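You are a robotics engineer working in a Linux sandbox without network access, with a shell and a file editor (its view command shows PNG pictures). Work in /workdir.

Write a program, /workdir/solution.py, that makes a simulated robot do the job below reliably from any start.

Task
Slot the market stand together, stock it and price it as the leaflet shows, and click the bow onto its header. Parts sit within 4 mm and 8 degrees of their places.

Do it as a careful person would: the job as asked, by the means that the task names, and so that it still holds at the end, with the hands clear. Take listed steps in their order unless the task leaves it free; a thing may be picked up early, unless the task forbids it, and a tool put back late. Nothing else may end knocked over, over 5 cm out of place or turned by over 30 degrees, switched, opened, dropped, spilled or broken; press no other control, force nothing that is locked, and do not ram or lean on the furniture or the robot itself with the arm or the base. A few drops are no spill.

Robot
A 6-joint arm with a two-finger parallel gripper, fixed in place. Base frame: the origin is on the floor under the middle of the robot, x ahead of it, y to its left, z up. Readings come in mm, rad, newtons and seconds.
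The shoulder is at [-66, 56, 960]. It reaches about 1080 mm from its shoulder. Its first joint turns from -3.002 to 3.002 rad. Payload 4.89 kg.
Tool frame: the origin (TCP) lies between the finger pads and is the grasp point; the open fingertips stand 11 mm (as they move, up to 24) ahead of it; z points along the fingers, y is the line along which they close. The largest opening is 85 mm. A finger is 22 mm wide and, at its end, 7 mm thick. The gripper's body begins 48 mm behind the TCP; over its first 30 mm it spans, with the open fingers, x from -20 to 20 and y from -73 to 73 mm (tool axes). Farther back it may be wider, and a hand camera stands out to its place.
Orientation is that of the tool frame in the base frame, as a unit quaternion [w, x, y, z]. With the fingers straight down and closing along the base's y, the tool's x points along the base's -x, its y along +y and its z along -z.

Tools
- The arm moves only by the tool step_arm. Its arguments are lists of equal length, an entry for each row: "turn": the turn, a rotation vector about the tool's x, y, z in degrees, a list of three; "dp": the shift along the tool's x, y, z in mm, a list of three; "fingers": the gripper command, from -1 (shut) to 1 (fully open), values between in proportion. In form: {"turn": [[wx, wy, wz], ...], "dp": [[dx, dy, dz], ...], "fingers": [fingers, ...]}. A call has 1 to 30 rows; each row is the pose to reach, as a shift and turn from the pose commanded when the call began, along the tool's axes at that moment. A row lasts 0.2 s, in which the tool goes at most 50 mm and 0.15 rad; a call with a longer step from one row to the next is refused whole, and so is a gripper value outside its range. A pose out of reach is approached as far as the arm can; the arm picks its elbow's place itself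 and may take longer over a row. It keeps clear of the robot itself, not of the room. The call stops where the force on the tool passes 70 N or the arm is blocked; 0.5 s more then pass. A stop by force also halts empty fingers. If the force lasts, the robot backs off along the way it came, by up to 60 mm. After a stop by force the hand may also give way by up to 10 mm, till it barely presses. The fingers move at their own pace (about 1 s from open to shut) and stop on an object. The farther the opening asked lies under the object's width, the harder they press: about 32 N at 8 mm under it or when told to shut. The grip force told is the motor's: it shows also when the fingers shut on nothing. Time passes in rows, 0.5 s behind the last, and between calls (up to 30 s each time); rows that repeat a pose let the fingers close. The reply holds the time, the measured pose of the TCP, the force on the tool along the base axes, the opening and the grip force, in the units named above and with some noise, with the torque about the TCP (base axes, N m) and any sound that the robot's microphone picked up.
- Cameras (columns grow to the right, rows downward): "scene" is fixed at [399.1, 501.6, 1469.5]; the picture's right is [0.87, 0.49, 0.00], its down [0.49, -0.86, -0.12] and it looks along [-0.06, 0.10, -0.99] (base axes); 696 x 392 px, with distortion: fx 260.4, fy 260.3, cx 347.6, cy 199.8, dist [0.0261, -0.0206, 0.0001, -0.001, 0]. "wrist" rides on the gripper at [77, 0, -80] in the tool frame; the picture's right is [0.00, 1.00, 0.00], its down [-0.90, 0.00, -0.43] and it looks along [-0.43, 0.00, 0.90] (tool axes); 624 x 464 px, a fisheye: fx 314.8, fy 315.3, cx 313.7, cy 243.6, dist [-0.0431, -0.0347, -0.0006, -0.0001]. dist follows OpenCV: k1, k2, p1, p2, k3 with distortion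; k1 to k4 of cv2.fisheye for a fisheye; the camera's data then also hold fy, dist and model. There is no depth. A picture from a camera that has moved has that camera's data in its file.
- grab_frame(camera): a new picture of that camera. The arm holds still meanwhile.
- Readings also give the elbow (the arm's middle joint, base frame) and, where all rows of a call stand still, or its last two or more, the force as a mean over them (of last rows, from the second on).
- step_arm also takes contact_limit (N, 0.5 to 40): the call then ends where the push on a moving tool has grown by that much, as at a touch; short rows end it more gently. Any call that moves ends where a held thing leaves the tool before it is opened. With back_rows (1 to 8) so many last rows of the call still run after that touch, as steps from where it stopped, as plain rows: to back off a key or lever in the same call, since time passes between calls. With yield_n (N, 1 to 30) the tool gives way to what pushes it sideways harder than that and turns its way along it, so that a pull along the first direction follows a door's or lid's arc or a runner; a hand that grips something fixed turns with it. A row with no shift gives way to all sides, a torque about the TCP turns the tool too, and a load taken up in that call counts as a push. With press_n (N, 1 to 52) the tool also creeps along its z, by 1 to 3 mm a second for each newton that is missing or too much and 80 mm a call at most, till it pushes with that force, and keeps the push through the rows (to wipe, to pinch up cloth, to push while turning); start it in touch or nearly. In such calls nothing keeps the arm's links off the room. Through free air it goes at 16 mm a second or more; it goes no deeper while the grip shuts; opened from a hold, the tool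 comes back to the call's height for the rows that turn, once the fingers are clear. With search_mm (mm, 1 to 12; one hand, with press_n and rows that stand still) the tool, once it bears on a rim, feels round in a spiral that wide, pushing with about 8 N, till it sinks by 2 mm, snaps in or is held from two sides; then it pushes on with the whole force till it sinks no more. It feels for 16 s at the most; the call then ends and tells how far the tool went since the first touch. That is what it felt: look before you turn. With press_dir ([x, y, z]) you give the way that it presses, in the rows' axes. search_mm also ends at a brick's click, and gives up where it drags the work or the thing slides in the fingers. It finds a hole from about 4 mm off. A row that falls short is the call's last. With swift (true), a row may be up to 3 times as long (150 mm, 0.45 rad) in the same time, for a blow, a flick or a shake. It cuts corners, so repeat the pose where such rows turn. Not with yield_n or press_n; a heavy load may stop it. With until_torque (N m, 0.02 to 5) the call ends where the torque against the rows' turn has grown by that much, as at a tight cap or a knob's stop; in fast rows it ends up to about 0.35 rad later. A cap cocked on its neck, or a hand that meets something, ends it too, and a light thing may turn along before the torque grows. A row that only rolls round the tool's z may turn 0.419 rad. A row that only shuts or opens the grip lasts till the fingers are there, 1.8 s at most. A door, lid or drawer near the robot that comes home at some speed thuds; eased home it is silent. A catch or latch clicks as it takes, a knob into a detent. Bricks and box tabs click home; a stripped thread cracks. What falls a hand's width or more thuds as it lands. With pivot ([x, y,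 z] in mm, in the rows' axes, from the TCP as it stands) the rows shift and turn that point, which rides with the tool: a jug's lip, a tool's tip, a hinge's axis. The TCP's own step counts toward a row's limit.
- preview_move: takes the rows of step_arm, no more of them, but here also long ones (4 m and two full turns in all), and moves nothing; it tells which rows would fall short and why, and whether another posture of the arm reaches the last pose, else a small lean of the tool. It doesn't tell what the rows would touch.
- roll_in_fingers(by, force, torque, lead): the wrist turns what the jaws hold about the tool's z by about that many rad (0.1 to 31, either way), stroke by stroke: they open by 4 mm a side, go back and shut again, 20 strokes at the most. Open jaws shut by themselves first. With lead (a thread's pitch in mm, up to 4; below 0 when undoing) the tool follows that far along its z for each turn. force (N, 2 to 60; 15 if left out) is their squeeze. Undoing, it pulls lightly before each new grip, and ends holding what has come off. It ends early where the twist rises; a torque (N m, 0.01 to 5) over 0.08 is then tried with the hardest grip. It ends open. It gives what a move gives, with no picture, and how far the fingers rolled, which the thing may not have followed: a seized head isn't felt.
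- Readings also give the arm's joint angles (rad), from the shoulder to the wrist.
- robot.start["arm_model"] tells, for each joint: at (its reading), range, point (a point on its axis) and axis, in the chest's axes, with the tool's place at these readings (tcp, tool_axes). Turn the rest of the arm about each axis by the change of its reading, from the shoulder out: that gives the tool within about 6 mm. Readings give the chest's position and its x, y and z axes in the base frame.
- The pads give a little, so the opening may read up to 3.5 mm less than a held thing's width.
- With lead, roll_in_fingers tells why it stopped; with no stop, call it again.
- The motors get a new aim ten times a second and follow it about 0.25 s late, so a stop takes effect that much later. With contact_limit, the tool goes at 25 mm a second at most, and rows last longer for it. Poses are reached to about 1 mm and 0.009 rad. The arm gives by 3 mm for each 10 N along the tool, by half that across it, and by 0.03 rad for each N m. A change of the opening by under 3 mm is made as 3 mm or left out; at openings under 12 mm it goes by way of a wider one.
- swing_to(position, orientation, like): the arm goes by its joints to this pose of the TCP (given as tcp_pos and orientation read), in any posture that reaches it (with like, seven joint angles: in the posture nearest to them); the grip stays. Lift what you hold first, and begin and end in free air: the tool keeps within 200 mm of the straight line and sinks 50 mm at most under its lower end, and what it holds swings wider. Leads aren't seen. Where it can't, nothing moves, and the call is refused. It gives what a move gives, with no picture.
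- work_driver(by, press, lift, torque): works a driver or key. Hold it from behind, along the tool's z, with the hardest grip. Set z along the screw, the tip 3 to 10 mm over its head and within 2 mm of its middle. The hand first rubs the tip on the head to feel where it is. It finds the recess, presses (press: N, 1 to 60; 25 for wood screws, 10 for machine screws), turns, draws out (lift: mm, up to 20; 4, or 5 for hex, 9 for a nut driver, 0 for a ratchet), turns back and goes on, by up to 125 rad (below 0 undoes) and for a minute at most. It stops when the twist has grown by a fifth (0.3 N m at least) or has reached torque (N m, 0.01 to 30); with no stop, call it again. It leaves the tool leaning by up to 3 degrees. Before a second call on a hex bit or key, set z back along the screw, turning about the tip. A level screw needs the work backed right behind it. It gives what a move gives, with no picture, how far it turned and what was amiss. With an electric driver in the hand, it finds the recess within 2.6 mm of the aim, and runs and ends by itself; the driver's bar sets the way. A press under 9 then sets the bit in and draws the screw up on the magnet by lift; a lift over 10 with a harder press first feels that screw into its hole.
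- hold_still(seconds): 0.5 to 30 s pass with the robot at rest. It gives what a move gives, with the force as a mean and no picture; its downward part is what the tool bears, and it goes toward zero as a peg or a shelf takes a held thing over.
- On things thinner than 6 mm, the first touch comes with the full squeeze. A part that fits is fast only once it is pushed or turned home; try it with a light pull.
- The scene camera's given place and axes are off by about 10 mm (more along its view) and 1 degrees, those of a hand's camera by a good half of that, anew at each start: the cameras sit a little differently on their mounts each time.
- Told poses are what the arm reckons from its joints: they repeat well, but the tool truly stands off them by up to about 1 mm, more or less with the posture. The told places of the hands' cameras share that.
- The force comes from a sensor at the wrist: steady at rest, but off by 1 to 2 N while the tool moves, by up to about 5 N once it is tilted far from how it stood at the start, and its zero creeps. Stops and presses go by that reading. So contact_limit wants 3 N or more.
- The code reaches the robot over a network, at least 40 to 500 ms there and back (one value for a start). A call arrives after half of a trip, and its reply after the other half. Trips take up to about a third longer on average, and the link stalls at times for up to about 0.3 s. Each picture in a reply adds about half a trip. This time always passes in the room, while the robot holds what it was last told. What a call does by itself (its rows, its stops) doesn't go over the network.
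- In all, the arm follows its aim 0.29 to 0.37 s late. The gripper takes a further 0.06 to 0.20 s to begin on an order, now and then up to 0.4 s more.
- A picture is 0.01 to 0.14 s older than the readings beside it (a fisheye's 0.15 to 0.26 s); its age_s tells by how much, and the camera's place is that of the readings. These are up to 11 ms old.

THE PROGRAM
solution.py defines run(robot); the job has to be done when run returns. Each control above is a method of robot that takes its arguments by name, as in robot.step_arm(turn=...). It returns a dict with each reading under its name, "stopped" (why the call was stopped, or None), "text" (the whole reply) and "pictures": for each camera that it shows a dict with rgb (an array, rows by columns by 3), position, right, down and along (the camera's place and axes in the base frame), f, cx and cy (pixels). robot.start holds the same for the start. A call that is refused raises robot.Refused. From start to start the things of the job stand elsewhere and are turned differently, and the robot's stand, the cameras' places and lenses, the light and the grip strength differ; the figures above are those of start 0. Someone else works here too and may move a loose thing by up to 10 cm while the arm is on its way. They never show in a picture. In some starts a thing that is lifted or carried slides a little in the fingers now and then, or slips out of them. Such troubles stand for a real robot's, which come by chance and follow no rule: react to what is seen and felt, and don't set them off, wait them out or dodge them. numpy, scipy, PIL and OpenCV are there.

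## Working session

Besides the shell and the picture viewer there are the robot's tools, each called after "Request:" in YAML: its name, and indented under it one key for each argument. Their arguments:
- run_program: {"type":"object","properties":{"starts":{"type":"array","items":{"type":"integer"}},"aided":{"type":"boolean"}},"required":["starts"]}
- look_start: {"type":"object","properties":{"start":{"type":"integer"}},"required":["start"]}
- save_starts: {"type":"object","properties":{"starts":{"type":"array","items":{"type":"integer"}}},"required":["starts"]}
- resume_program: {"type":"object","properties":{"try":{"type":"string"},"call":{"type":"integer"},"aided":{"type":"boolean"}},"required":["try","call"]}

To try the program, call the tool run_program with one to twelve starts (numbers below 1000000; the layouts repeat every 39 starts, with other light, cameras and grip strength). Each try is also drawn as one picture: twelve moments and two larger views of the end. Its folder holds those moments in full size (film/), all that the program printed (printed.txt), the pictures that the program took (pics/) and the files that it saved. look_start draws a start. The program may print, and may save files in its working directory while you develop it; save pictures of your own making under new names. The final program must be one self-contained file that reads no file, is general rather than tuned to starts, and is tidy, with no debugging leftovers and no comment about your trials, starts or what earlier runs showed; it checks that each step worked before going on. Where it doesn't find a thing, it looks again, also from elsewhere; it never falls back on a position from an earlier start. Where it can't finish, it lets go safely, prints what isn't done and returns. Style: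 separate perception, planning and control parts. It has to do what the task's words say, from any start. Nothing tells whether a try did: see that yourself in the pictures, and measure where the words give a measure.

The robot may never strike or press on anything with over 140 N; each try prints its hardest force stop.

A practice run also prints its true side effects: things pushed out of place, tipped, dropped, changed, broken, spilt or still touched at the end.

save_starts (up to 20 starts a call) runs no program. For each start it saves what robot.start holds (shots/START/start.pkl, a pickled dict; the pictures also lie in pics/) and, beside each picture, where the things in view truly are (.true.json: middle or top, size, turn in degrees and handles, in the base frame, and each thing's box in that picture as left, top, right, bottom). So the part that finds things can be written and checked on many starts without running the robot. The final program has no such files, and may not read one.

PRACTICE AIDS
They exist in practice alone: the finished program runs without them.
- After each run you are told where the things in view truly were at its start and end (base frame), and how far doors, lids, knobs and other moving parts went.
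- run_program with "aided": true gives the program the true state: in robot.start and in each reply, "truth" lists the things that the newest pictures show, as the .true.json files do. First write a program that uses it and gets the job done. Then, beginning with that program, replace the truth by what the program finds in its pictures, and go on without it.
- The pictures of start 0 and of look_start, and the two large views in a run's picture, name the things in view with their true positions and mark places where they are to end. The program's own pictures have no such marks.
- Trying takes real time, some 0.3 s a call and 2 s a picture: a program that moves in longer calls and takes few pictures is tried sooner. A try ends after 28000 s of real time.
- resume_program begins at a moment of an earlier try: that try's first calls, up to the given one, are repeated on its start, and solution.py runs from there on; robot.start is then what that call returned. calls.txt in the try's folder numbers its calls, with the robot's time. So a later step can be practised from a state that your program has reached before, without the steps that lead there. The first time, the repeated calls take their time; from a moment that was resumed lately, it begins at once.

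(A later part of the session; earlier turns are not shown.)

```bash
cd /workdir && sed -n 1,330p src/p3.py
```

```text
# ======================================================================================
# Perception
# ======================================================================================


COLOURS = {"yellow": (0.42, 1.3, 0.17, 0.7), "orange": (0.66, 1.5, -0.17, 0.13),    # ranges of warmth and tint
           "pink": (0.1, 1.0, -1.1, -0.16), "purple": (-0.5, 0.22, -0.8, -0.22),
           "blue": (-1.1, -0.1, -0.18, 0.09), "green": (-0.2, 0.44, 0.18, 0.9), "teal": (-0.7, 0.02, 0.1, 0.4)}


def likeness(rgb, colour):
    """How well white-balanced pixels match a colour, from 0 to 1.

    Shade and light bounced off the wood change a pixel's warmth but hardly its green or magenta tint.
    """
    level = np.abs(rgb).mean(-1)
    warmth, tint = rgb @ (0.883, -0.035, -0.848) / (level + 25), rgb @ (-0.469, 1.0, -0.531) / (level + 6)
    cold, warm, magenta, green = COLOURS[colour]
    inside = np.minimum(np.minimum(warmth - cold, warm - warmth), np.minimum(tint - magenta, green - tint))
    return np.clip(inside / 0.12 + 0.5, 0, 1)


class Thing:
    """Something with a shape, and where it was last seen (None if nowhere); it is astray once it has left there."""

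    def __init__(self, name, shape, colour=None, pose=None):
        self.name, self.shape, self.colour, self.pose, self.astray = name, shape, colour, pose, False

    @property
    def middle(self):
        return apply(self.pose, self.shape.middle)

    @property
    def play(self):
        return np.array(PLAY[self.shape] if lean_of(self.pose) < 4 else LYING_PLAY, float)

    @property
    def pivot(self):
        """An upright frame at the thing's middle."""
        return shift(self.middle) @ turn(Z, yaw_of(self.pose))


def tip_depth(opening):
    """How far the fingertips stand ahead of the TCP."""
    return math.sqrt(57.1 ** 2 - (opening / 2 - 5.2) ** 2) - 32.7


def finger_boxes(opening):
    """The two fingers in the tool frame: pad, rib, and the chains of boxes that stand for their links."""
    tip, half = tip_depth(opening), opening / 2
    one = [box(-11, 11, half, half + 7.5, tip - 38, tip), box(-7, 7, half, half + 14, tip - 40, tip - 6)]
    for wide, start, end in ((19.5, (half + 7.5, tip - 44.5), (12.7, -77)),
                             (14, (half + 7.5, tip - 44.5), (half + 25.5, tip - 51)),
                             (14, (half + 25.5, tip - 51), (56 + 0.25 * min(half, 28), -64 - 0.55 * half))):
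        one += [box(-wide, wide, y - 6.5, y + 6.5, z - 6.5, z + 8.5)
                for y, z in np.linspace(start, end, 2 + int(math.dist(start, end) / 10))]
    return np.array([[b[0], min(side * b[1], side * b[4]), b[2], b[3], max(side * b[1], side * b[4]), b[5], 0]
                     for b in one for side in (1, -1)])


class Camera:
    """What has been learnt about the wrist camera: its mounting error and its colour cast."""

    def __init__(self):
        self.mount, self.white = np.eye(4), np.ones(3, np.float32)


class Picture:
    def __init__(self, data, camera, hand, opening):
        self.camera, self.hand = camera, hand
        self.fingers = np.vstack([finger_boxes(opening), box(-20, 20, -40, 40, -90, -48)]) + box(-2, 2, -2, 2, -2, 2)
        u, _, v = np.linalg.svd(np.column_stack([data["right"], data["down"], data["along"]]))
        self.told = pose_of(u @ v, data["position"])
        self.focal, self.centre = np.array([data["f"], data["fy"]]), np.array([data["cx"], data["cy"]])
        self.lens = np.r_[data["dist"][3::-1], 1]
        self.image = cv2.GaussianBlur(data["rgb"].astype(np.float32), (0, 0), 0.6)

    @property
    def pose(self):
        return self.told @ self.camera.mount

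    def pixels(self, local):
        """Where points given in the camera's frame show in the picture."""
        out = np.maximum(np.hypot(local[..., 0], local[..., 1]), 1e-9)
        off_axis = np.minimum(np.arctan2(out, local[..., 2]), 1.3)
        scale = off_axis * np.polyval(self.lens, off_axis ** 2) / out
        return local[..., :2] * scale[..., None] * self.focal + self.centre

    def project(self, points):
        return self.pixels(apply(inv(self.pose), points))

    def rays(self, pixels):
        flat = (np.asarray(pixels, float) - self.centre) / self.focal
        off_axis = bent = np.linalg.norm(flat, axis=-1, keepdims=True)
        for _ in range(12):
            off_axis = np.minimum(bent / np.polyval(self.lens, off_axis ** 2), 1.3)
        return np.concatenate([unit(flat) * np.sin(off_axis), np.cos(off_axis)], -1) @ self.pose[:3, :3].T

    def framed(self, pixels):
        return (((pixels > 4) & (pixels < np.array(self.image.shape[1::-1]) - 5)).all(-1)
                & (np.linalg.norm(pixels - self.centre, axis=-1) < 0.93 * self.focal[0]))

    def colours(self, pixels):
        pixels = np.asarray(pixels, np.float32)
        return cv2.remap(self.image, pixels[..., 0], pixels[..., 1], cv2.INTER_CUBIC, borderMode=cv2.BORDER_REPLICATE)

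    def shows(self, points, things):
        """Which points are in the picture and hidden by neither the hand nor one of the things."""
        seen, eye = self.framed(self.project(points)), self.pose[:3, 3]
        screens = [(t.pose, t.shape.solids) for t in things if t.pose is not None]
        for pose, solids in screens + [(self.hand, self.fingers)]:
            into = inv(pose)
            seen[seen] = ~blocked(apply(into, eye), apply(into, points[seen]), solids)
        return seen


class Edges:
    """The colour edges that a picture has near a thing's outline, and how they tie to its pose."""

    PEAKS = 4

    def __init__(self, picture, thing, things, reach, pivot):
        to_camera = inv(picture.pose) @ thing.pose
        samples = thing.shape.outline(inv(to_camera)[:3, 3])
        samples = samples[picture.shows(apply(thing.pose, samples[:, :3]), things)]
        local = apply(to_camera, samples[:, :3])
        pixels = picture.pixels(local)
        slope = np.stack([(picture.pixels(local + 0.01 * axis) - pixels) / 0.01 for axis in (X, Y, Z)], -1)
        tangent = np.einsum("nij,nj->ni", slope, samples[:, 3:6] @ to_camera[:3, :3].T)
        tangent = unit(tangent)
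        normal = tangent[:, ::-1] * (1, -1)
        by_camera = np.einsum("ni,nij->nj", normal, slope)
        to_pivot = inv(pivot) @ picture.pose
        by_pivot = by_camera @ to_pivot[:3, :3].T
        self.by_pose = np.hstack([by_pivot, np.radians(np.cross(apply(to_pivot, local), by_pivot))])
        self.by_mount = -np.hstack([by_camera, np.radians(np.cross(local, by_camera))])
        self.samples, self.pixels, self.normal = samples, pixels, normal
        self.offsets = self.weights = np.zeros((len(samples), self.PEAKS))
        if len(samples):
            darker = np.sign((by_camera @ to_camera[:3, :3] * samples[:, 6:]).sum(1))
            self.measure(picture, pixels, tangent, normal, darker, thing, reach)

    def measure(self, picture, pixels, tangent, normal, darker, thing, reach):
        steps = np.arange(-2 * int(reach) - 6, 2 * int(reach) + 7) / 2
        scan = pixels[:, None] + steps[:, None] * normal[:, None]
        profile = sum(picture.colours(scan + side * tangent[:, None]) for side in (-1, 0, 1)) / 3
        light = (np.abs(profile) / 255) ** 2.2
        strength = np.linalg.norm(light[:, 2:] - light[:, :-2], axis=2)
        before, at, after = strength[:, 1:-3], strength[:, 2:-2], strength[:, 3:-1]
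        change = (profile[:, 4:-2] - profile[:, 2:-4]) / (profile[:, 3:-3].mean(2, keepdims=True) + 30)
        contrast = (change ** 2).sum(2)
        weight = contrast / (contrast + 0.045 ** 2) * (at > before) * (at >= after)
        weight *= change.sum(2) * darker[:, None] <= 0
        if thing.colour:
            own = likeness(profile / picture.camera.white, thing.colour)
            own[self.samples[:, 2] > thing.shape.cap + 1] = 1
            weight *= 0.3 + 0.7 * np.maximum(own[:, :-6], own[:, 6:])
        place = steps[3:-3] + 0.25 * (after - before) / np.maximum(2 * at - before - after, 1e-9)
        best = np.argsort(-weight / (1 + (steps[3:-3] / reach) ** 2), 1)[:, :self.PEAKS]
        self.offsets = np.clip(np.take_along_axis(place, best, 1), -2 * reach, 2 * reach)
        self.weights = np.take_along_axis(weight, best, 1)


def agree(slopes, offsets, weights, pull, guesses, widths):
    """Robust least squares from several guesses at once: the best step and each sample's support.

    The unknowns are scaled so that their prior has unit spread; pull is where that prior lies.
    """
    steps, slopes = np.asarray(guesses, np.float32), slopes.astype(np.float32)
    offsets, weights = offsets.astype(np.float32), weights.astype(np.float32)
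    squares = (slopes[:, :, None] * slopes[:, None]).reshape(len(slopes), -1)
    size = slopes.shape[1]
    for width in widths:
        misses = offsets - (steps @ slopes.T)[..., None]
        support = weights * np.exp(-0.5 * (misses / width) ** 2)
        pick = support.argmax(2)[..., None]
        miss, support = (np.take_along_axis(a, pick, 2)[..., 0] for a in (misses, support))
        score = support.sum(1) - 0.5 * ((steps - pull) ** 2).sum(1)
        trust = support / max(width, 0.9) ** 2
        stiffness = (trust @ squares).reshape(-1, size, size) + np.eye(size)
        force = (trust * miss) @ slopes + pull - steps
        steps = steps + np.linalg.solve(stiffness, force[..., None])[..., 0].astype(np.float32)
    return steps[score.argmax()].astype(float), support[score.argmax()]


def fit(group, pictures, things, spread, pivot=None):
    """Moves a rigid group of things onto the edges in the pictures; returns the share of its outline found.

    spread holds the expected error of the pose: three shifts and three turns about the pivot.
    The edges of one picture err together, so they count as only a few samples against that.
    """
    pivot = group[0].pivot if pivot is None else pivot
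    spread, pull, support = np.array(spread, float), np.zeros(6), np.zeros(1)
    random, shape = np.random.default_rng(0), group[0].shape
    nearest = min(np.linalg.norm(group[0].middle - picture.pose[:3, 3]) for picture in pictures)
    stray = max(spread[:3].max(), math.radians(spread[3:].max()) * (shape.high - shape.middle).max())
    reach = np.clip(2.5 * stray * pictures[0].focal[0] / nearest, 4, 24)
    for count, scale, far, worth, widths in ((60, 1.2, reach, 50, (3, 2, 1.5, 1, 1)),
                                             (20, 0.6, reach, 40, (2, 1.5, 1, 1)), (0, 0, 3, 12, (1, 0.7, 0.7, 0.7))):
        edges = [Edges(picture, thing, things, far, pivot) for picture in pictures for thing in group]
        slopes, offsets, weights = (np.vstack([getattr(e, key) for e in edges])
                                    for key in ("by_pose", "offsets", "weights"))
        if len(slopes) < 12:
            return 0.0
        guesses = np.vstack([np.zeros(6), scale * random.standard_normal((count, 6)) * (spread > 0)])
        share = min(1, worth * len(pictures) / len(slopes))
        step, support = agree(slopes * spread, offsets, share * weights, pull, guesses, widths)
        for thing in group:
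            thing.pose = pivot @ twist(step * spread) @ inv(pivot) @ thing.pose
        pivot, pull = pivot @ twist(step * spread), pull - step
    return float(support.mean() / share)


def calibrate(camera, pictures, marks, things):
    """Finds the camera's mounting error together with the poses of flat things seen in all pictures."""
    spread = np.r_[[6, 6, 9, 0.7, 0.7, 0.7], np.tile([4, 4, 0, 0, 0, 1], len(marks))]
    random = np.random.default_rng(0)
    for count, reach, widths in ((60, 20, (8, 5, 4, 3, 2, 1.5)), (20, 10, (4, 3, 2, 1.5)), (0, 4, (1.5, 1, 0.7)),
                                 (0, 3, (0.7, 0.7, 0.7))):
        slopes, offsets, weights = [], [], []
        for picture, (k, mark) in itertools.product(pictures, enumerate(marks, 1)):
            edges = Edges(picture, mark, things, reach, mark.pose)
            rows = np.zeros((len(edges.offsets), len(spread)))
            rows[:, :6], rows[:, 6 * k:6 * k + 6] = edges.by_mount, edges.by_pose
            slopes.append(rows * spread)
            offsets.append(edges.offsets)
            weights.append(edges.weights)
        guesses = np.vstack([0 * spread, reach / 20 * random.standard_normal((count, len(spread)))])
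        step, support = agree(np.vstack(slopes), np.vstack(offsets), np.vstack(weights), 0, guesses, widths)
        step = (step * spread).reshape(-1, 6)
        camera.mount = camera.mount @ twist(step[0])
        for mark, own in zip(marks, step[1:]):
            mark.pose = mark.pose @ twist(own)
    return float(support.mean())


def balance_white(camera, pictures, shelves, things):
    """Takes the camera's colour cast from the white shelves, where they are not overexposed."""
    spots = np.vstack([apply(shelf.pose, [(x, y, 14.5) for x in (-101, -52, 0, 52, 101) for y in (-21, 21)])
                       for shelf in shelves])
    seen = np.vstack([picture.colours(picture.project(spots)[None])[0][picture.shows(spots, things)]
                      for picture in pictures])
    white = np.median(seen[seen.max(1) <= max(235, np.percentile(seen.max(1), 10))], 0)
    camera.white = white / white.mean()


def plane_grid(frame, cells, cell):
    """The points of a square grid in the frame's level plane."""
    ticks = (np.arange(cells) - cells // 2) * cell
    return apply(frame, np.stack(np.meshgrid(ticks, ticks, [0]), -1)[:, :, 0])


def in_view(picture, grid, things):
    coarse = grid[2::4, 2::4]
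    seen = picture.shows(coarse.reshape(-1, 3), things).reshape(coarse.shape[:2])
    return cv2.resize(cv2.erode(seen.astype(np.float32), np.ones((2, 2))), grid.shape[1::-1])


def edge_field(image):
    """Each pixel's edge as a complex number: its strength, up to 1, and twice the direction across it."""
    image = np.log(image.clip(0) + 20)
    doubled = ((np.gradient(image, axis=1) + 1j * np.gradient(image, axis=0)) ** 2).sum(2)
    return doubled / (np.abs(doubled) + 0.01)


def find_outline(shape, pictures, frame, yaws, count, things=()):
    """The best places, apart from each other, for a flat shape whose top lies in the frame's plane."""
    cells, cell = 512, 3.0
    grid, field, views = plane_grid(frame, cells, cell), 0, 0.5
    for picture in pictures:
        seen = in_view(picture, grid, things)
        field, views = field + seen * edge_field(picture.colours(picture.project(grid))), views + seen
    spectrum = np.fft.fft2(ndimage.gaussian_filter(field / views, 0.8))
    top = np.median(shape.edges[:, 2])
    edges = shape.edges[(np.abs(shape.edges[:, 5]) < 0.1) & (np.abs(shape.edges[:, 2] - top) < 7)]
    scores = []
    for yaw in yaws:
        spots, tangents = apply(turn(Z, yaw), edges[:, :3]), apply(turn(Z, yaw), edges[:, 3:6])
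        template = np.zeros((cells, cells), complex)
        np.add.at(template, tuple(np.round(spots[:, 1::-1] / cell).astype(int).T), -(tangents @ (1, 1j, 0)) ** 2)
        scores.append(np.fft.ifft2(spectrum * np.fft.fft2(template).conj()).real.astype(np.float32) / len(edges))
    scores, turns, found = np.max(scores, 0), np.argmax(scores, 0), []
    for _ in range(count):
        best = np.unravel_index(scores.argmax(), scores.shape)
        pose = pose_of(frame[:3, :3], grid[best] - top * Z) @ turn(Z, yaws[turns[best]])
        found.append((scores[best], pose))
        scores[(np.abs(apply(inv(pose), grid)[..., :2]) < 0.85 * (shape.high - shape.low)[:2]).all(2)] = -1
    return found


def coverage(thing, pictures, things):
    """How much of the thing, where it should show, has its colour; None if it shows too little."""
    spots, others = apply(thing.pose, thing.shape.spots[thing.shape.coloured]), [t for t in things if t is not thing]
    seen = np.concatenate([likeness(picture.colours(picture.project(spots)[None])[0] / picture.camera.white,
                                    thing.colour)[picture.shows(spots, others)] for picture in pictures])
    return float(seen.mean()) if len(seen) > len(spots) / 3 else None


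def silhouette(picture, pose, hulls):
    cover = np.zeros(picture.image.shape[:2], np.uint8)
    for hull in hulls:
        cv2.fillConvexPoly(cover, cv2.convexHull(picture.project(apply(pose, hull)).round().astype(np.int32)), 1)
    return cover > 0


def evidence(picture, colour, things):
    """A map of where the picture speaks for (above zero) or against a thing of this colour."""
    votes = likeness(picture.image / picture.camera.white, colour) - 0.3
    screens = [(t.pose, t.shape.hulls, t.colour == colour or t.shape is LEAFLET) for t in things
               if t.pose is not None and t.shape not in (BASE, TRAY)]
    for pose, hulls, alike in screens + [(picture.hand, [surface_points(b, 20) for b in picture.fingers], False)]:
        cover = silhouette(picture, pose, hulls)
        votes[cover] = -0.1 if alike else votes[cover].clip(0)
    votes[~picture.framed(np.indices(votes.shape[::-1]).T)] = 0
    return cv2.GaussianBlur(votes.astype(np.float32), (0, 0), 1)


def rests(shape, step=12):
    """The ways in which a shape may stand or lie on a level surface, with its middle over the origin."""
    tips = (0,) if shape is SHELF else (0, 90) if shape.walls else (-90, 90)
    poses = [turn(Z, yaw) @ turn(Y if shape is SIDE else X, tip) @ shift(-shape.middle)
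             for tip in tips for yaw in range(0, 1 if shape.walls and not tip else 360, step)]
    return np.array([shift(0, 0, -apply(pose, shape.skin)[:, 2].min()) @ pose for pose in poses])


def lookup(pictures, maps, points):
    """The sum of what the pictures' maps hold at these points."""
    pixels = [picture.project(points).round().astype(int) for picture in pictures]
    return sum(image[at[..., 1].clip(0, len(image) - 1), at[..., 0].clip(0, len(image.T) - 1)]
               for image, at in zip(maps, pixels))
```

```bash
cd /workdir && sed -n 330,645p src/p3.py; cat src/p5.py
```

```text
               for image, at in zip(maps, pixels))


def distinct(shape, poses, scores, count, gap):
    """The best poses that differ from each other."""
    scores, chosen = scores.copy(), []
    for _ in range(count):
        chosen.append(poses[scores.argmax()])
        scores[np.abs(apply_all(poses - chosen[-1], shape.spots[:8])).max((1, 2)) < gap] = -np.inf
    return np.array(chosen)


def jolts(shape, spreads):
    """Motions in a shape's frame about its middle, each axis moving its ends by so much."""
    half = shape.high - shape.middle
    scale = np.r_[1, 1, 1, np.degrees(1 / np.hypot(np.roll(half, 1), np.roll(half, 2)))]
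    return shift(shape.middle) @ twist(spreads * scale) @ shift(-shape.middle)


def climb(shape, poses, score, spreads):
    """Improves each of the poses by random steps of these spreads."""
    random = np.random.default_rng(0)
    for spread in spreads:
        trials = poses[:, None] @ jolts(shape, np.vstack([np.zeros(6), spread * random.standard_normal((11, 6))]))
        poses = trials[np.arange(len(poses)), score(trials).argmax(1)]
    return poses


def colour_guesses(shape, pictures, maps, ground):
    """The level poses, apart from each other, in which the shape lies best within the evidence for it."""
    lift = (shape.high - shape.low).min() / 2
    ground = ground[np.argsort(-lookup(pictures, maps, ground[:, None] + np.outer((0.5, 1, 1.5), lift * Z)).sum(1))[:400]]
    poses = np.array([shift(spot) for spot in ground]) @ rests(shape)[:, None]
    scores = [lookup(pictures, maps, apply_all(some, shape.spots[:40])) @ np.where(shape.coloured[:40], 1, -1)
              for some in poses]
    return distinct(shape, np.vstack(poses), np.concatenate(scores), 10 if shape is BOW else 5, 22)


def landings(shape, last, terrain, count=4000):
    """Poses in which a shape that fell from a pose might come to rest on the terrain."""
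    random = np.random.default_rng(0)
    attitudes = np.array([shift(-shape.middle), *rests(shape, 360)])
    poses = (shift(apply(last, shape.middle)) @ turn(Z, yaw_of(last))
             @ twist(random.standard_normal((count, 6)) * (45, 35, 0, 0, 0, 18)) @ random.choice(attitudes, count))

    def resting(trials):
        return raised(trials, terrain.lift(trials, shape.spots, 0))

    return resting(climb(shape, poses, lambda trials: -resting(trials)[..., 2, :] @ np.r_[shape.middle, 1],
                         np.outer((25, 15, 10, 6), (0, 0, 0, 1, 1, 1))))


def edge_guesses(shape, pictures, maps, poses):
    """Climbs from many rough poses to the few in which the shape lies best on edges and within its colour."""
    samples = shape.edges[::1 + len(shape.edges) // 90]

    def votes(trials):
        total = lookup(pictures, maps, apply_all(trials, shape.spots[:30])).mean(-1) / 3 if maps else 0
        for picture, field in zip(pictures, fields):
            points = apply_all(trials, samples[:, :3])
            along = unit(picture.project(apply_all(trials, samples[:, :3] + samples[:, 3:6])) - picture.project(points))
            total -= ((along @ (1, -1j)) ** 2 * lookup([picture], [field], points)).real.mean(-1)
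        return total

    for blur, count, gap, spreads in ((3, 250, 8, (8, 6, 5, 4, 3)), (1.5, 80, 6, (4, 3, 3, 2, 2, 1.5, 1.5, 1))):
        fields = [ndimage.gaussian_filter(edge_field(picture.image), blur) for picture in pictures]
        poses = climb(shape, distinct(shape, poses, votes(poses), count, gap), votes, spreads)
    return distinct(shape, poses, votes(poses), 10, 8)


class Hunt:
    """Tries poses for a thing and keeps the one that explains the pictures best, with the share of its outline found."""

    def __init__(self, thing, pictures, things):
        self.thing, self.pictures, self.things = thing, pictures, things
        self.others = [other for other in things if other is not thing]
        self.maps = [evidence(picture, thing.colour, self.others) for picture in pictures if thing.colour]
        self.merit, self.support, self.pose = 0, 0.0, thing.pose

    def attempt(self, poses, spread=None, favour=1.0):
        thing = self.thing
        for thing.pose in poses:
            support = fit([thing], self.pictures, self.things, thing.play if spread is None else spread)
            if self.maps:
                explained = sum(image[silhouette(picture, thing.pose, thing.shape.hulls)].sum()
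                                for picture, image in zip(self.pictures, self.maps))
            else:
                spots = apply(thing.pose, thing.shape.spots)
                explained = max(picture.shows(spots, self.others).mean() for picture in self.pictures) > 0.6
            merit = favour * support * max(explained, 0) ** 0.7
            if merit > self.merit:
                self.merit, self.support, self.pose = merit, support, thing.pose
        thing.pose = self.pose

    def hop(self):
        """Tries all sorts of slants near the best pose so far."""
        random, shape = np.random.default_rng(0), self.thing.shape
        for tip in (12, 9, 6, 4):
            steps = jolts(shape, random.standard_normal((10, 6)) * (3, 3, 3, tip, tip, tip))
            flips = np.array([turn(Z, 180 * (shape is BOW and k % 2)) for k in range(10)])
            self.attempt(self.pose @ flips @ steps, FALLEN_PLAY)


class Scene:
    """What is known of the things on the table."""

    def __init__(self):
        self.camera = Camera()
        self.base, self.tray, self.leaflet = Thing("base", BASE), Thing("tray", TRAY), Thing("leaflet", LEAFLET)
        self.places = leaflet_places(self.base)
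        self.parts = [Thing(place.name, place.shape, place.colour) for place in self.places]
        self.things = [self.base, self.tray, self.leaflet] + self.parts

    @property
    def stand(self):
        return [self.base] + [place.part for place in self.places if place.part]

    def loose(self, *shapes):
        """The parts that are not yet in the stand, of these shapes and in their order."""
        return [part for shape in shapes for part in self.parts if part.shape is shape and part not in self.stand]

    def racks(self, shape):
        """The tray's places for this shape that no other part takes up."""
        poses = [self.tray.pose @ rack for rack in RACKS.get(shape, ())]
        return [pose for pose in poses
                if all(part.pose is None or distance(part.pose, pose) > 12 for part in self.parts)]

    def sockets(self, shape):
        """The free places in the stand that a shape fits into."""
        return [place.pose for place in self.places
                if (place.shape is shape or place.shape.walls and shape.walls) and place.part is None
                and all(support.part for support in place.supports)]

    def find_base_and_tray(self, pictures, frame):
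        """Sets both, with what the tray's racks may hold and a leaflet close behind; returns whether they show."""
        yaws = range(-45, 46, 2)
        [(score, base)] = find_outline(BASE, pictures, frame @ shift(0, 0, 18), yaws, 1)
        trays = [found for found in find_outline(TRAY, pictures, frame @ shift(0, 0, 16), yaws, 3)
                 if distance(found[1], base) > 250]
        note('base/tray', score, [t[0] for t in trays])  #DEV
        if score < 0.28 or not trays or trays[0][0] < 0.2:
            return False
        self.base.pose, self.tray.pose = base, at_height(trays[0][1], TABLE)
        self.leaflet.pose = base @ shift(-215, 125, 0)
        for part in self.loose(SIDE, STRIP, HEADER):
            part.pose = None
            part.pose = self.racks(part.shape)[0]
        return True

    def find_leaflet(self, pictures):
        """Places the leaflet, which the arm must keep clear of; unless it shows, it is taken to be close."""
        trials = [(0.4, self.leaflet.pose)]
        for back, yaw in itertools.product((125, 150, 175), (0, -4, 4)):
            self.leaflet.pose = self.base.pose @ turn(Z, yaw) @ shift(-215, back, 0)
            trials.append((fit([self.leaflet], pictures, self.things, (12, 10, 0, 0, 0, 2)), self.leaflet.pose))
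        support, self.leaflet.pose = max(trials, key=lambda trial: trial[0])
        note('leaflet', support, show(self.leaflet.pose, self.base.pose), self.camera.white)  #DEV

    def shelf_guesses(self, pictures):
        """Where the pictures suggest a level shelf, at the heights of the shelves' rails, the base and the table."""
        yaws = [yaw + flip for yaw in range(-44, 45, 2) for flip in (0, 180)]
        return [pose for height in (30, 14)
                for _, pose in find_outline(SHELF, pictures, at_height(self.base.pose, TABLE + height), yaws, 5)]

    def find_shelves(self, pictures):
        """Looks for the shelves that have no pose yet."""
        lost = [part for part in self.loose(SHELF) if part.pose is None]
        for pose in self.shelf_guesses(pictures) if lost else ():
            if lost and all(t.pose is None or distance(t.pose, pose) > 40 for t in self.loose(SHELF)):
                lost[0].pose = pose
                if fit(lost[:1], pictures, self.things, (5, 5, 0, 0, 0, 2)) > 0.45:
                    lost.pop(0)
                else:
                    lost[0].pose = None

    def confirm(self, thing, pictures, scale=1.0):
        """Refines the pose of a thing at rest; if the pictures don't show it there, it is left as it was."""
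        before = thing.pose
        support = fit([thing], pictures, self.things, scale * thing.play)
        colour = coverage(thing, pictures, self.things) if thing.colour else None
        note('  confirm', thing.name, '%.2f' % support, colour and round(colour, 2), show(thing.pose, before))  #DEV
        if support > 0.25 and (colour is None or colour > (0.18 if support > 0.45 else 0.3)):
            return True
        thing.pose = before
        return False

    def find_in_racks(self, part, pictures):
        """Tries the free racks for a part, first those where most of its colour shows."""
        part.pose, trials = None, []
        for part.pose in self.racks(part.shape):
            trials.append((part.colour and coverage(part, pictures, self.things) or 0, part.pose))
        for _, part.pose in sorted(trials, key=lambda trial: -trial[0]):
            if self.confirm(part, pictures):
                return True
        part.pose = None
        return False

    def search(self, part, pictures, terrain, centre, reach, last=None):
        """Looks for a part within reach of a centre, and at any slant if it fell from a pose; returns whether it shows."""
        shape, racked = part.shape, self.find_in_racks(part, pictures)
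        if racked and last is None and shape is not BOW:
            return True
        hunt, guesses = Hunt(part, pictures, self.things), []
        hunt.attempt([part.pose] * racked + self.sockets(shape), favour=1.2)
        if hunt.maps and (shape is BOW or not racked):
            guesses = colour_guesses(shape, pictures, hunt.maps, terrain.ground(centre, reach))
            hunt.attempt([pose for pose in guesses if lean_of(pose) < 1], favour=1.2)
            hunt.attempt([pose for pose in guesses if lean_of(pose) > 1], FALLEN_PLAY)
        elif shape is SHELF:
            guesses = self.shelf_guesses(pictures)
        if last is not None:
            hunt.attempt([last], FALLEN_PLAY)
            if not shape.small:
                rough = np.array([last, *guesses, *landings(shape, last, terrain)])
                hunt.attempt(edge_guesses(shape, pictures, hunt.maps, rough), (4, 4, 4, 5, 3, 2))
            elif 0 < hunt.support < 0.6:
                hunt.hop()
        colour = hunt.support and part.colour and coverage(part, pictures, self.things) or 0
        note('  search', part.name, '%.2f %.2f' % (hunt.support, colour), hunt.support and show(part.pose, self.tray.pose))  #DEV
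        if (hunt.support < 0.3 or colour < 0.35) if part.colour else hunt.support < 0.55:
            part.pose = None
        elif shape.walls and lean_of(part.pose) < 0.1:
            part.pose = pose_of(self.tray.pose[:3, :3], part.pose[:3, 3])
        elif shape in (STRIP, HEADER, CARD) and last is not None and part.pose[:3, 0] @ last[:3, 0] < 0:
            part.pose = part.pose @ turn(Z, 180)
        return part.pose is not None

    def fit_in_hand(self, part, picture, opening):
        """Measures how a part has slid and swung between the pads; returns the share of its outline found.

        A pose far from the expected one has to fit clearly better to be believed, and boards don't slide upwards.
        """
        shape = clip_shape(17.6 * opening / 78) if part.shape is BOW else part.shape
        others, bite = [t for t in self.things if t is not part], picture.hand @ shift(0, 0, tip_depth(opening) - 9)
        swing, trials = 3 if part.shape.small else 0.7, []
        for slide, scale, doubt in ((0, 1, 0), (0, 3, 0.12), (8, 1.7, 0.18), (16, 1.7, 0.18)):
            if not slide or trials[0][0] < 0.42:
                seen = Thing(part.name, shape, part.colour, shift(-slide * Z) @ part.pose)
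                spread = (1.5 * scale, 0.4, 2 * scale, 0.4, swing * scale, 0.4)
                support = fit([seen], [picture], others + [seen], spread, bite)
                risen = not shape.small and seen.middle[2] > part.middle[2] + 2.5
                trials.append((0 if risen else support, doubt, seen.pose))
        support, _, pose = max(trials, key=lambda trial: trial[0] - trial[1])
        note('  in hand %.2f' % support, show(inv(bite) @ pose @ inv(part.pose) @ bite), *['%.2f' % t[0] for t in trials])  #DEV
        part.pose = pose if support > 0.25 else part.pose
        return support

    def audit(self, pictures, held=None):
        """Marks the goods whose colour is gone from where they stood; returns whether there are any."""
        for part in self.parts:
            if part.shape.walls and part.pose is not None and part is not held:
                colour = coverage(part, pictures, self.things)
                if colour is not None and colour < 0.2:
                    note('SET astray', part.name, colour)  #DEV
                    self.lose(part)
        return any(part.astray for part in self.parts)

    def lose(self, part):
        part.astray = True
        for place in self.places:
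            place.part = None if place.part is part else place.part

    @property
    def tray_load(self):
        """The tray and the loose parts on it."""
        return [self.tray] + [part for part in self.loose(*PLAY) if part.pose is not None
                              and (np.abs(apply(inv(self.tray.pose), part.middle)[:2]) < TRAY.high[:2] + 5).all()]

    def before_tray(self, reach):
        """The loose parts on the table that the tray would sweep along if it were pulled so far."""
        swept = np.array(box(TRAY.low[0] - 5, TRAY.high[0] + 5, TRAY.low[1] - reach, TRAY.low[1], -5, 20))
        return [part for part in self.loose(*PLAY) if part.pose is not None and part not in self.tray_load
                and inside(apply(inv(self.tray.pose) @ part.pose, part.shape.skin), swept[None]).any()]

    def track_tray(self, pictures):
        """Follows the tray, with what it holds, if the pictures clearly show it elsewhere."""
        seen, trials = Thing("tray", TRAY), []
        things = [t for t in self.things if t is not self.tray] + [seen]
        for x, y in ((0, 0), *itertools.product((-30, 0, 30), repeat=2)):
            if not trials or trials[0][0] < 0.4:
                seen.pose = self.tray.pose @ shift(x, y, 0)
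                support = fit([seen], pictures, things, (12, 12, 0, 0, 0, 3) if trials else (2, 2, 0, 0, 0, 0.5))
                trials.append((support - 0.15 * bool(trials), seen.pose))
        support, pose = max(trials, key=lambda trial: trial[0])
        note('  tray', np.array([t[0] for t in trials]) * 100, show(pose, self.tray.pose))  #DEV
        if support > 0.3 and (distance(pose, self.tray.pose) > 4 or angle(pose, self.tray.pose) > 2):
            motion = pose @ inv(self.tray.pose)
            for thing in self.tray_load:
                thing.pose = motion @ thing.pose

    def track_stand(self, pictures, scale=1.0):
        fit(self.stand, pictures, self.things, scale * np.array((1.5, 1.5, 0, 0, 0, 0.4)))

    def misfit(self, part, place, pictures):
        """How far a part is from its place, as a share of what can be put down to its play and to the measurement.

        None if the pictures don't show it near there.
        """
        small, hunt = part.shape.small, Hunt(part, pictures, self.things)
        hunt.attempt([part.pose], (2, 2, 2, 3, 3, 3) if small else (2, 2, 3, 2, 2, 1), favour=1.3)
        if part.shape is CARD and hunt.support < 0.6:
            hunt.hop()
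        support = hunt.support
        colour = coverage(part, pictures, self.things) if part.colour else None
        note('  misfit', part.name, '%.2f' % support, colour and round(colour, 2), show(part.pose, place.pose))  #DEV
        if support < 0.25 or (colour is not None and colour < (0.18 if support > 0.45 else 0.3)):
            return None
        off = inv(place.pose) @ part.pose
        turned = lean_of(off) if part.shape.walls else min(angle(off, turn(Z, yaw)) for yaw in (0, 180))
        shifted = np.linalg.norm(apply(off, part.shape.middle) - part.shape.middle)
        risen = (apply(off, part.shape.skin) - part.shape.skin)[:, 2].max()
        return max(shifted / 5, turned / 10) if small else max(shifted / 3.4, turned / 7, risen / 4)


# ======================================================================================
# Control
# ======================================================================================


class Setback(Exception):
    """A step went wrong in a way that another try may mend."""


class Arm:
    """Moves the tool through poses and keeps the latest readings."""

    def __init__(self, robot):
        self.robot, self.snaps, self.leaning = robot, 0, False
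        self.read(robot.start)
        self.aim, self.arrivals, self.opening = self.pose, 1, self.width

    def read(self, reply):
        w, x, y, z = reply["orientation"]
        self.pose = pose_of(Rotation.from_quat([x, y, z, w]).as_matrix(), reply["tcp_pos"])
        self.width, self.text = reply["grip_width"], reply["text"]
        self.snaps += "snap" in self.text
        self.force = np.array(reply.get("mean force", reply["wrist_force"]), float)

    def rows(self, poses, **options):
        """One call of step_arm; returns why it was stopped, if it was."""
        try:
            reply = self.robot.step_arm(turn=[rotation_between(self.aim, pose).tolist() for pose in poses],
                                        dp=[(inv(self.aim) @ pose)[:3, 3].tolist() for pose in poses],
                                        fingers=[float(np.clip(self.opening / 42.5 - 1, -1, 1))] * len(poses), **options)
        except self.robot.Refused as refusal:
            raise Setback(f"a move was refused ({refusal})")
        self.read(reply)
        if reply["stopped"] or "press_n" in options or distance(self.pose, poses[-1]) > 12:
            self.aim, self.arrivals = self.pose, 0
        else:
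            self.aim = poses[-1]
        leant, self.leaning = self.leaning, "leant on" in self.text
        return "the arm touched something" if self.leaning and not leant else reply["stopped"]

    def follow(self, poses, stride=45, **options):
        """Goes through the poses in straight lines; returns why it was stopped, if it was."""
        rows, last = [], self.aim
        for pose in poses:
            count = max(1, math.ceil(distance(last, pose) / stride), math.ceil(angle(last, pose) / 8))
            rows += [blend(last, pose, (k + 1) / count) for k in range(count)]
            last = pose
        for start in range(0, len(rows), 30):
            stopped = self.rows(rows[start:start + 30], **options)
            if stopped:
                return stopped
            if "out of reach" in self.text:
                return "out of reach"
        return None

    def settle(self):
        """Comes to rest in free air, where the readings tell which pose is really commanded."""
        self.rows([self.aim])
        self.arrivals += 1
        self.aim = blend(self.aim, self.pose, max(1 / self.arrivals, 0.15))

    def set_fingers(self, opening):
        self.opening = opening
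        self.rows([self.aim])
```

```bash
cd /workdir && for r in runs/039_* runs/040_*; do echo "$(basename $r): $(grep -h 'misfit.*card' $r/log.txt | sed -E 's/.*misfit //; s/ card//' | awk '{printf "%s ", $0; printf "| "}' | sed -E 's/ +/ /g' | cut -c1-420)"; done; cat dev/rec.py | head -80
```

```text
039_start3017: 
039_start3058: 
039_start3100: 
039_start3141: 
039_start3183: 
039_start3224: 
040_start3917: yellow 0.79 0.79 [-0.1 1.5 2.9] [-3.5 0.3 0.3] | green 0.86 0.82 [ 0.4 -0.8 0.4] [-0.7 -0.1 -0.5] | blue 0.80 0.81 [ 0.3 -0.9 0.9] [-0.9 -0.2 0. ] | yellow 0.47 0.8 [-0.4 0.6 -1.1] [-0.5 -2.3 0.8] | green 0.62 0.94 [-0.3 -1.5 1.1] [-0.9 -0.1 -1.2] | blue 0.68 0.93 [ 0. -1.2 0.7] [-1.7 -0.1 -1.9] | yellow 0.48 0.81 [ 0.5 1. -0.5] [-0.3 -3.8 1. ] | green 0.64 0.94 [-0.2 -1.4 1.2] [-0.6 -0.3 -1.1] | blue 0.71 0.93 [ 0.2
040_start3957: yellow 0.85 0.82 [-0.5 -0.7 0.5] [-0.1 -0.2 -0.1] | green 0.79 0.84 [-0.1 -0.8 0.4] [-0.4 -0.3 -0.1] | blue 0.62 0.86 [ 0.4 -0.8 0.5] [-0.7 -0.3 -0.3] | yellow 0.52 0.77 [-1.2 -0.5 0.8] [0.1 0.4 0.1] | green 0.62 0.96 [-0.7 -1. 0.6] [-0.5 -0.1 -1.4] | blue 0.69 0.97 [ 0. -1.1 0.8] [-1.4 -0.3 -1.7] | 
040_start3999: yellow 0.88 0.79 [-1.7 -0.6 0.1] [-0.2 -0.3 0.2] | green 0.87 0.82 [-0.5 -0.5 0.4] [-0.2 0.2 0.3] | blue 0.82 0.79 [-0. -2.5 -0.9] [ 2.5 0.1 -0.3] | yellow 0.62 0.78 [-1.8 0.1 0.5] [ 0.4 -0. 0.4] | green 0.62 0.94 [-0.9 -0.6 0.7] [-0.5 0.4 -0.9] | blue 0.63 0.92 [-0.7 -2.3 -0.5] [ 2.4 1. -1.3] | 
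040_start4040: yellow 0.77 0.73 [ 0.5 -0.5 0.4] [-0. -0.3 0.2] | green 0.34 0.75 [0.7 0.3 1.5] [-1.2 3. -1.1] | blue 0.76 0.84 [ 0.3 -0.6 0.6] [-1. -0.4 0.1] | yellow 0.46 0.59 [-0.1 0.1 1. ] [0.3 0.3 0.5] | green 0.42 0.86 [-5.1 1.6 4.1] [ 1. 9.1 -2.5] | blue 0.69 0.93 [-0.2 -1. 0.8] [-1.9 -0.2 -1.7] | 
040_start4080: yellow 0.82 0.78 [ 0.3 -0.6 0.3] [-0.2 -0.2 -0.2] | green 0.77 0.83 [-0. 0.4 1.6] [-2. 0.1 -0.4] | blue 0.77 0.82 [-0.5 -0.8 0.7] [-0.7 -0. -0.1] | yellow 0.64 0.72 [-0.1 -1. 1.1] [-0.5 0. 0.2] | green 0.68 0.93 [-0.1 0.5 1.1] [-3.1 -0.4 -1.4] | blue 0.70 0.94 [-1.1 -0.5 0.3] [-1.7 0.2 -2. ] | 
040_start4126: yellow 0.73 0.76 [ 0.4 -1.2 -0.2] [ 1.3 -0.5 -0.1] | blue 0.59 0.87 [ 0.1 -0.8 0.4] [-0.4 0.1 -0.2] | yellow 0.37 0.48 [-0.7 -1.6 0.8] [1.5 0.6 0.5] | blue 0.67 0.95 [-0. -1.2 0.7] [-1.4 0.1 -1.8] | yellow 0.38 0.46 [-0.4 -1.6 0.7] [1.5 0.1 0.7] | blue 0.65 0.95 [ 0.2 -1.2 0.9] [-1.2 -0.3 -1.5] | 
040_start4166: yellow 0.83 0.79 [0.1 0.2 0. ] [-0.4 -0.1 0. ] | green 0.72 0.83 [ 0.5 -0.5 0.7] [-0.4 -0.3 0.2] | blue 0.64 0.87 [ 0.3 -0.7 0.8] [-0.9 -0.1 -1.1] | yellow 0.52 0.71 [-0.4 0.1 0.3] [-0.4 0.3 0.4] | green 0.60 0.95 [ 0.1 -0.3 0.4] [-0.7 0. -1.3] | blue 0.76 0.98 [ 0.1 -0.5 0.2] [-1.5 -0.1 -1.2] | 
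040_start4206: yellow 0.86 0.81 [-2.2 -1.1 0.6] [-0.3 -0.1 -0. ] | green 0.74 0.77 [ 0.4 -2.7 -2.1] [ 3.3 -0.3 -0.3] | blue 0.72 0.85 [ 0.3 -1.8 -0.6] [ 1.5 -0.3 0. ] | yellow 0.60 0.78 [-2.5 -0.1 0.7] [0.3 0.6 0. ] | green 0.54 0.74 [-0.3 -2.7 -1. ] [ 4.3 0.3 -0.1] | blue 0.73 0.95 [ 0.1 -1.8 -0.5] [ 0.8 0.3 -1.3] | 
040_start4247: yellow 0.83 0.72 [ 0.8 -0.4 0.4] [-0.2 -0.4 -0. ] | green 0.70 0.71 [-0.7 -2.8 -2.2] [3.4 0.2 0. ] | blue 0.75 0.82 [ 0.6 -0.5 0.7] [-0.4 -0.4 0. ] | yellow 0.57 0.62 [ 0.5 -0.4 0.6] [-0.2 -0.4 0.1] | green 0.59 0.74 [-1.4 -2.6 -0.4] [5.3 0.7 0.5] | blue 0.68 0.88 [ 0.4 -0.4 0.6] [-1.4 -0.3 -1.7] | 
040_start4288: yellow 0.82 0.82 [ 0.1 -0.5 0.3] [ 0. -0. 0.3] | green 0.75 0.86 [-0.2 -1.1 -0.3] [1.6 0.1 0.4] | blue 0.71 0.85 [-0.4 -0.5 0.2] [-0.1 0.1 0.4] | yellow 0.73 0.77 [ 0.4 -1. 1.3] [-0.5 -0.5 0.2] | green 0.66 0.87 [ 0.1 -2.1 0.3] [ 1.1 -0.8 -0.1] | blue 0.68 0.9 [-0.7 -1.3 0.5] [-1.4 0.1 -0.2] | 
040_start4291: yellow 0.80 0.82 [0.2 1.7 3.1] [-2.6 -0.2 -0.3] | green 0.87 0.82 [-0.1 -0.3 0.8] [-0.7 -0.2 -0. ] | blue 0.66 0.85 [-0.2 -1.6 -0. ] [ 0.7 -0. -0.1] | yellow 0.53 0.83 [ 0.4 1.2 -1.3] [ 0.9 -1.5 1.8] | green 0.63 0.93 [-0.8 0.2 0.4] [-0.4 0.3 -1.4] | blue 0.69 0.94 [-0.4 -1.5 0. ] [ 0.2 -0.1 -2.1] | 
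040_start4365: yellow 0.66 0.67 [-0.3 -2.6 -2.2] [ 3.6 -0.3 -0.3] | green 0.35 0.77 [-0.1 -0.3 -0.2] [ 0.2 0.2 -0.3] | blue 0.69 0.8 [ 0.8 -2.6 -2.1] [ 3.9 -0.4 0.2] | yellow 0.51 0.5 [-1. -3.7 0.3] [4.2 0.3 0.8] | green 0.39 0.87 [-5.1 0.1 -1.8] [ 4.2 2.3 -1.1] | blue 0.69 0.89 [-0.2 -2.8 -1. ] [ 3.1 0.6 -0.4] | 


# ---- development recorder ----
import pickle as _pickle, re as _re, base64 as _b64, os as _os
_LOG = open('log.txt', 'w')
def note(*a):
    print(*a, file=_LOG); _LOG.flush()
np.set_printoptions(suppress=True, precision=1, linewidth=200)
def show(T, ref=np.eye(4)):
    D = inv(ref) @ T; return '%s %s' % (D[:3, 3].round(1), rotation_between(np.eye(4), D).round(1))
class _Recorder:
    def __init__(s, robot):
        s.r = robot; s.start = robot.start; s.Refused = robot.Refused; s.last = robot.start; s.n = 0; s.k = globals().get('_CALL0', 0)
        s.f = open('steps.txt', 'w'); s.truth = robot.start.get('truth'); s.hook = globals().get('_HOOK')
        s.dropped = set(); s.random = np.random.default_rng(int(abs(robot.start['pictures']['wrist']['position'][0]) * 1000))
    def step_arm(s, **kw):
        if s.hook: kw = s.hook(s, kw) or kw
        w, drop = s.worker, False
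        if w and w.held and '_DROP' in globals() and _re.search(_DROP, w.held.name) and w.held.name not in s.dropped and len(kw['dp']) > 3 \
                and 'contact_limit' not in kw and 'press_n' not in kw and s.random.random() < len(kw['dp']) / 22 and len(s.dropped) < globals().get('_MAXDROP', 99):
            k = int(s.random.integers(1, len(kw['dp']))); s.dropped.add(w.held.name); drop = True
            kw = {key: (v + v[-1:] * 4)[:k + 4] for key, v in kw.items()}; kw['fingers'][k:] = [min(1, (w.arm.width + 25) / 42.5 - 1)] * 4
        s.last = r = s.r.step_arm(**kw); s.k += 1
        if drop: r = dict(r, stopped='the held thing left the tool'); note('INDUCED', w.held.name)
        print(s.k, r['time'], 'rows', len(kw['dp']), np.round(kw['dp'][-1], 1), np.round(kw['turn'][-1], 1), round(kw['fingers'][-1], 2),
              {k: v for k, v in kw.items() if k not in ('dp', 'turn', 'fingers', 'press_dir')} or '', '->', r['tcp_pos'], r['wrist_force'], r['moment'], r['grip_width'], r['finger_force'], (r['stopped'] or '')[:50], np.round(r['joint angles'], 2).tolist(), r['elbow'], file=s.f, flush=True)
        for l in r['text'].split('\n'):
            if not _re.match('hardest|stops so|time|tcp_pos|orient|wrist_force|moment|grip_w|finger_f|joint|elbow|chest|mean f', l) and 'changed by as much' not in l:
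                note('!! call', s.k, r['time'], r['tcp_pos'], r['grip_width'], l[:200])
        return r
    def grab_frame(s, camera):
        r = s.r.grab_frame(camera=camera); s.k += 1
        w, x, y, z = s.last['orientation']; s.truth = r.get('truth')
        d = dict(r); d['pose'] = (np.array(s.last['tcp_pos']), Rotation.from_quat([x, y, z, w]).as_matrix(), s.last['grip_width'])
        if s.worker: d['state'] = _state(s.worker)
        _pickle.dump(d, open('p%03d.pkl' % s.n, 'wb')); note('   pic', s.n, 'call', s.k, 't', s.last['time']); s.n += 1
        return r
    worker = None
def _state(w):
    c = w.scene
    return dict(mount=c.camera.mount, white=c.camera.white, poses=[t.pose for t in c.things], opening=w.arm.opening, home=w.tray_home, astray=[t.astray for t in c.things],
                placed=[None if p.part is None else c.parts.index(p.part) for p in c.places],
                extra={k: v for k, v in vars(c).items() if k in globals().get('_KEEP', ('homes', 'clutter'))})
def _restore(w, d):
    c = w.scene; c.camera.mount, c.camera.white, w.arm.opening = d['mount'], d['white'], d['opening']
    for t, p in zip(c.things, d['poses']): t.pose = p
    for p, k in zip(c.places, d['placed']): p.part = None if k is None else c.parts[k]
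    w.tray_home = d.get('home', c.tray.pose)
    for t, a in zip(c.things, d.get('astray', ())): t.astray = a
_init, _fill, _survey = Worker.__init__, Worker.fill, Worker.survey
def _winit(w, robot):
    _init(w, robot); robot.worker = w
def _wfill(w, place):
    if not _re.search(globals().get('_ONLY', ''), place.name): return 'skipped'
    _pickle.dump(_state(w), open('s%04d.pkl' % w.robot.k, 'wb')); note('FILL', place.name, 'after call', w.robot.k)
    return _fill(w, place)
def _wsurvey(w):
    if '_STATE' in globals(): _restore(w, _pickle.loads(_b64.b64decode(_STATE)))
    else: _survey(w)
Worker.__init__, Worker.fill, Worker.survey = _winit, _wfill, _wsurvey
_review = Worker.review
def _wreview(w):
    if '_ONLY' not in globals(): note('final review'); _review(w)
Worker.review = _wreview
_run = run
def run(robot):
    import time, traceback
    t0 = time.process_time(); r = _Recorder(robot)
    try: _run(r)
    except Exception: note(traceback.format_exc()); print(traceback.format_exc()[-500:])
    if r.worker: _pickle.dump(_state(r.worker), open('s%04d.pkl' % r.k, 'wb'))
    print('calls', r.k, 'pics', r.n, 'cpu', round(time.process_time() - t0), 'time', r.last['time'])
if '_ONLY' in globals():
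    _build = Worker.build
    Worker.build = lambda w: {k: v for k, v in _build(w).items() if _re.search(_ONLY, k)}
```

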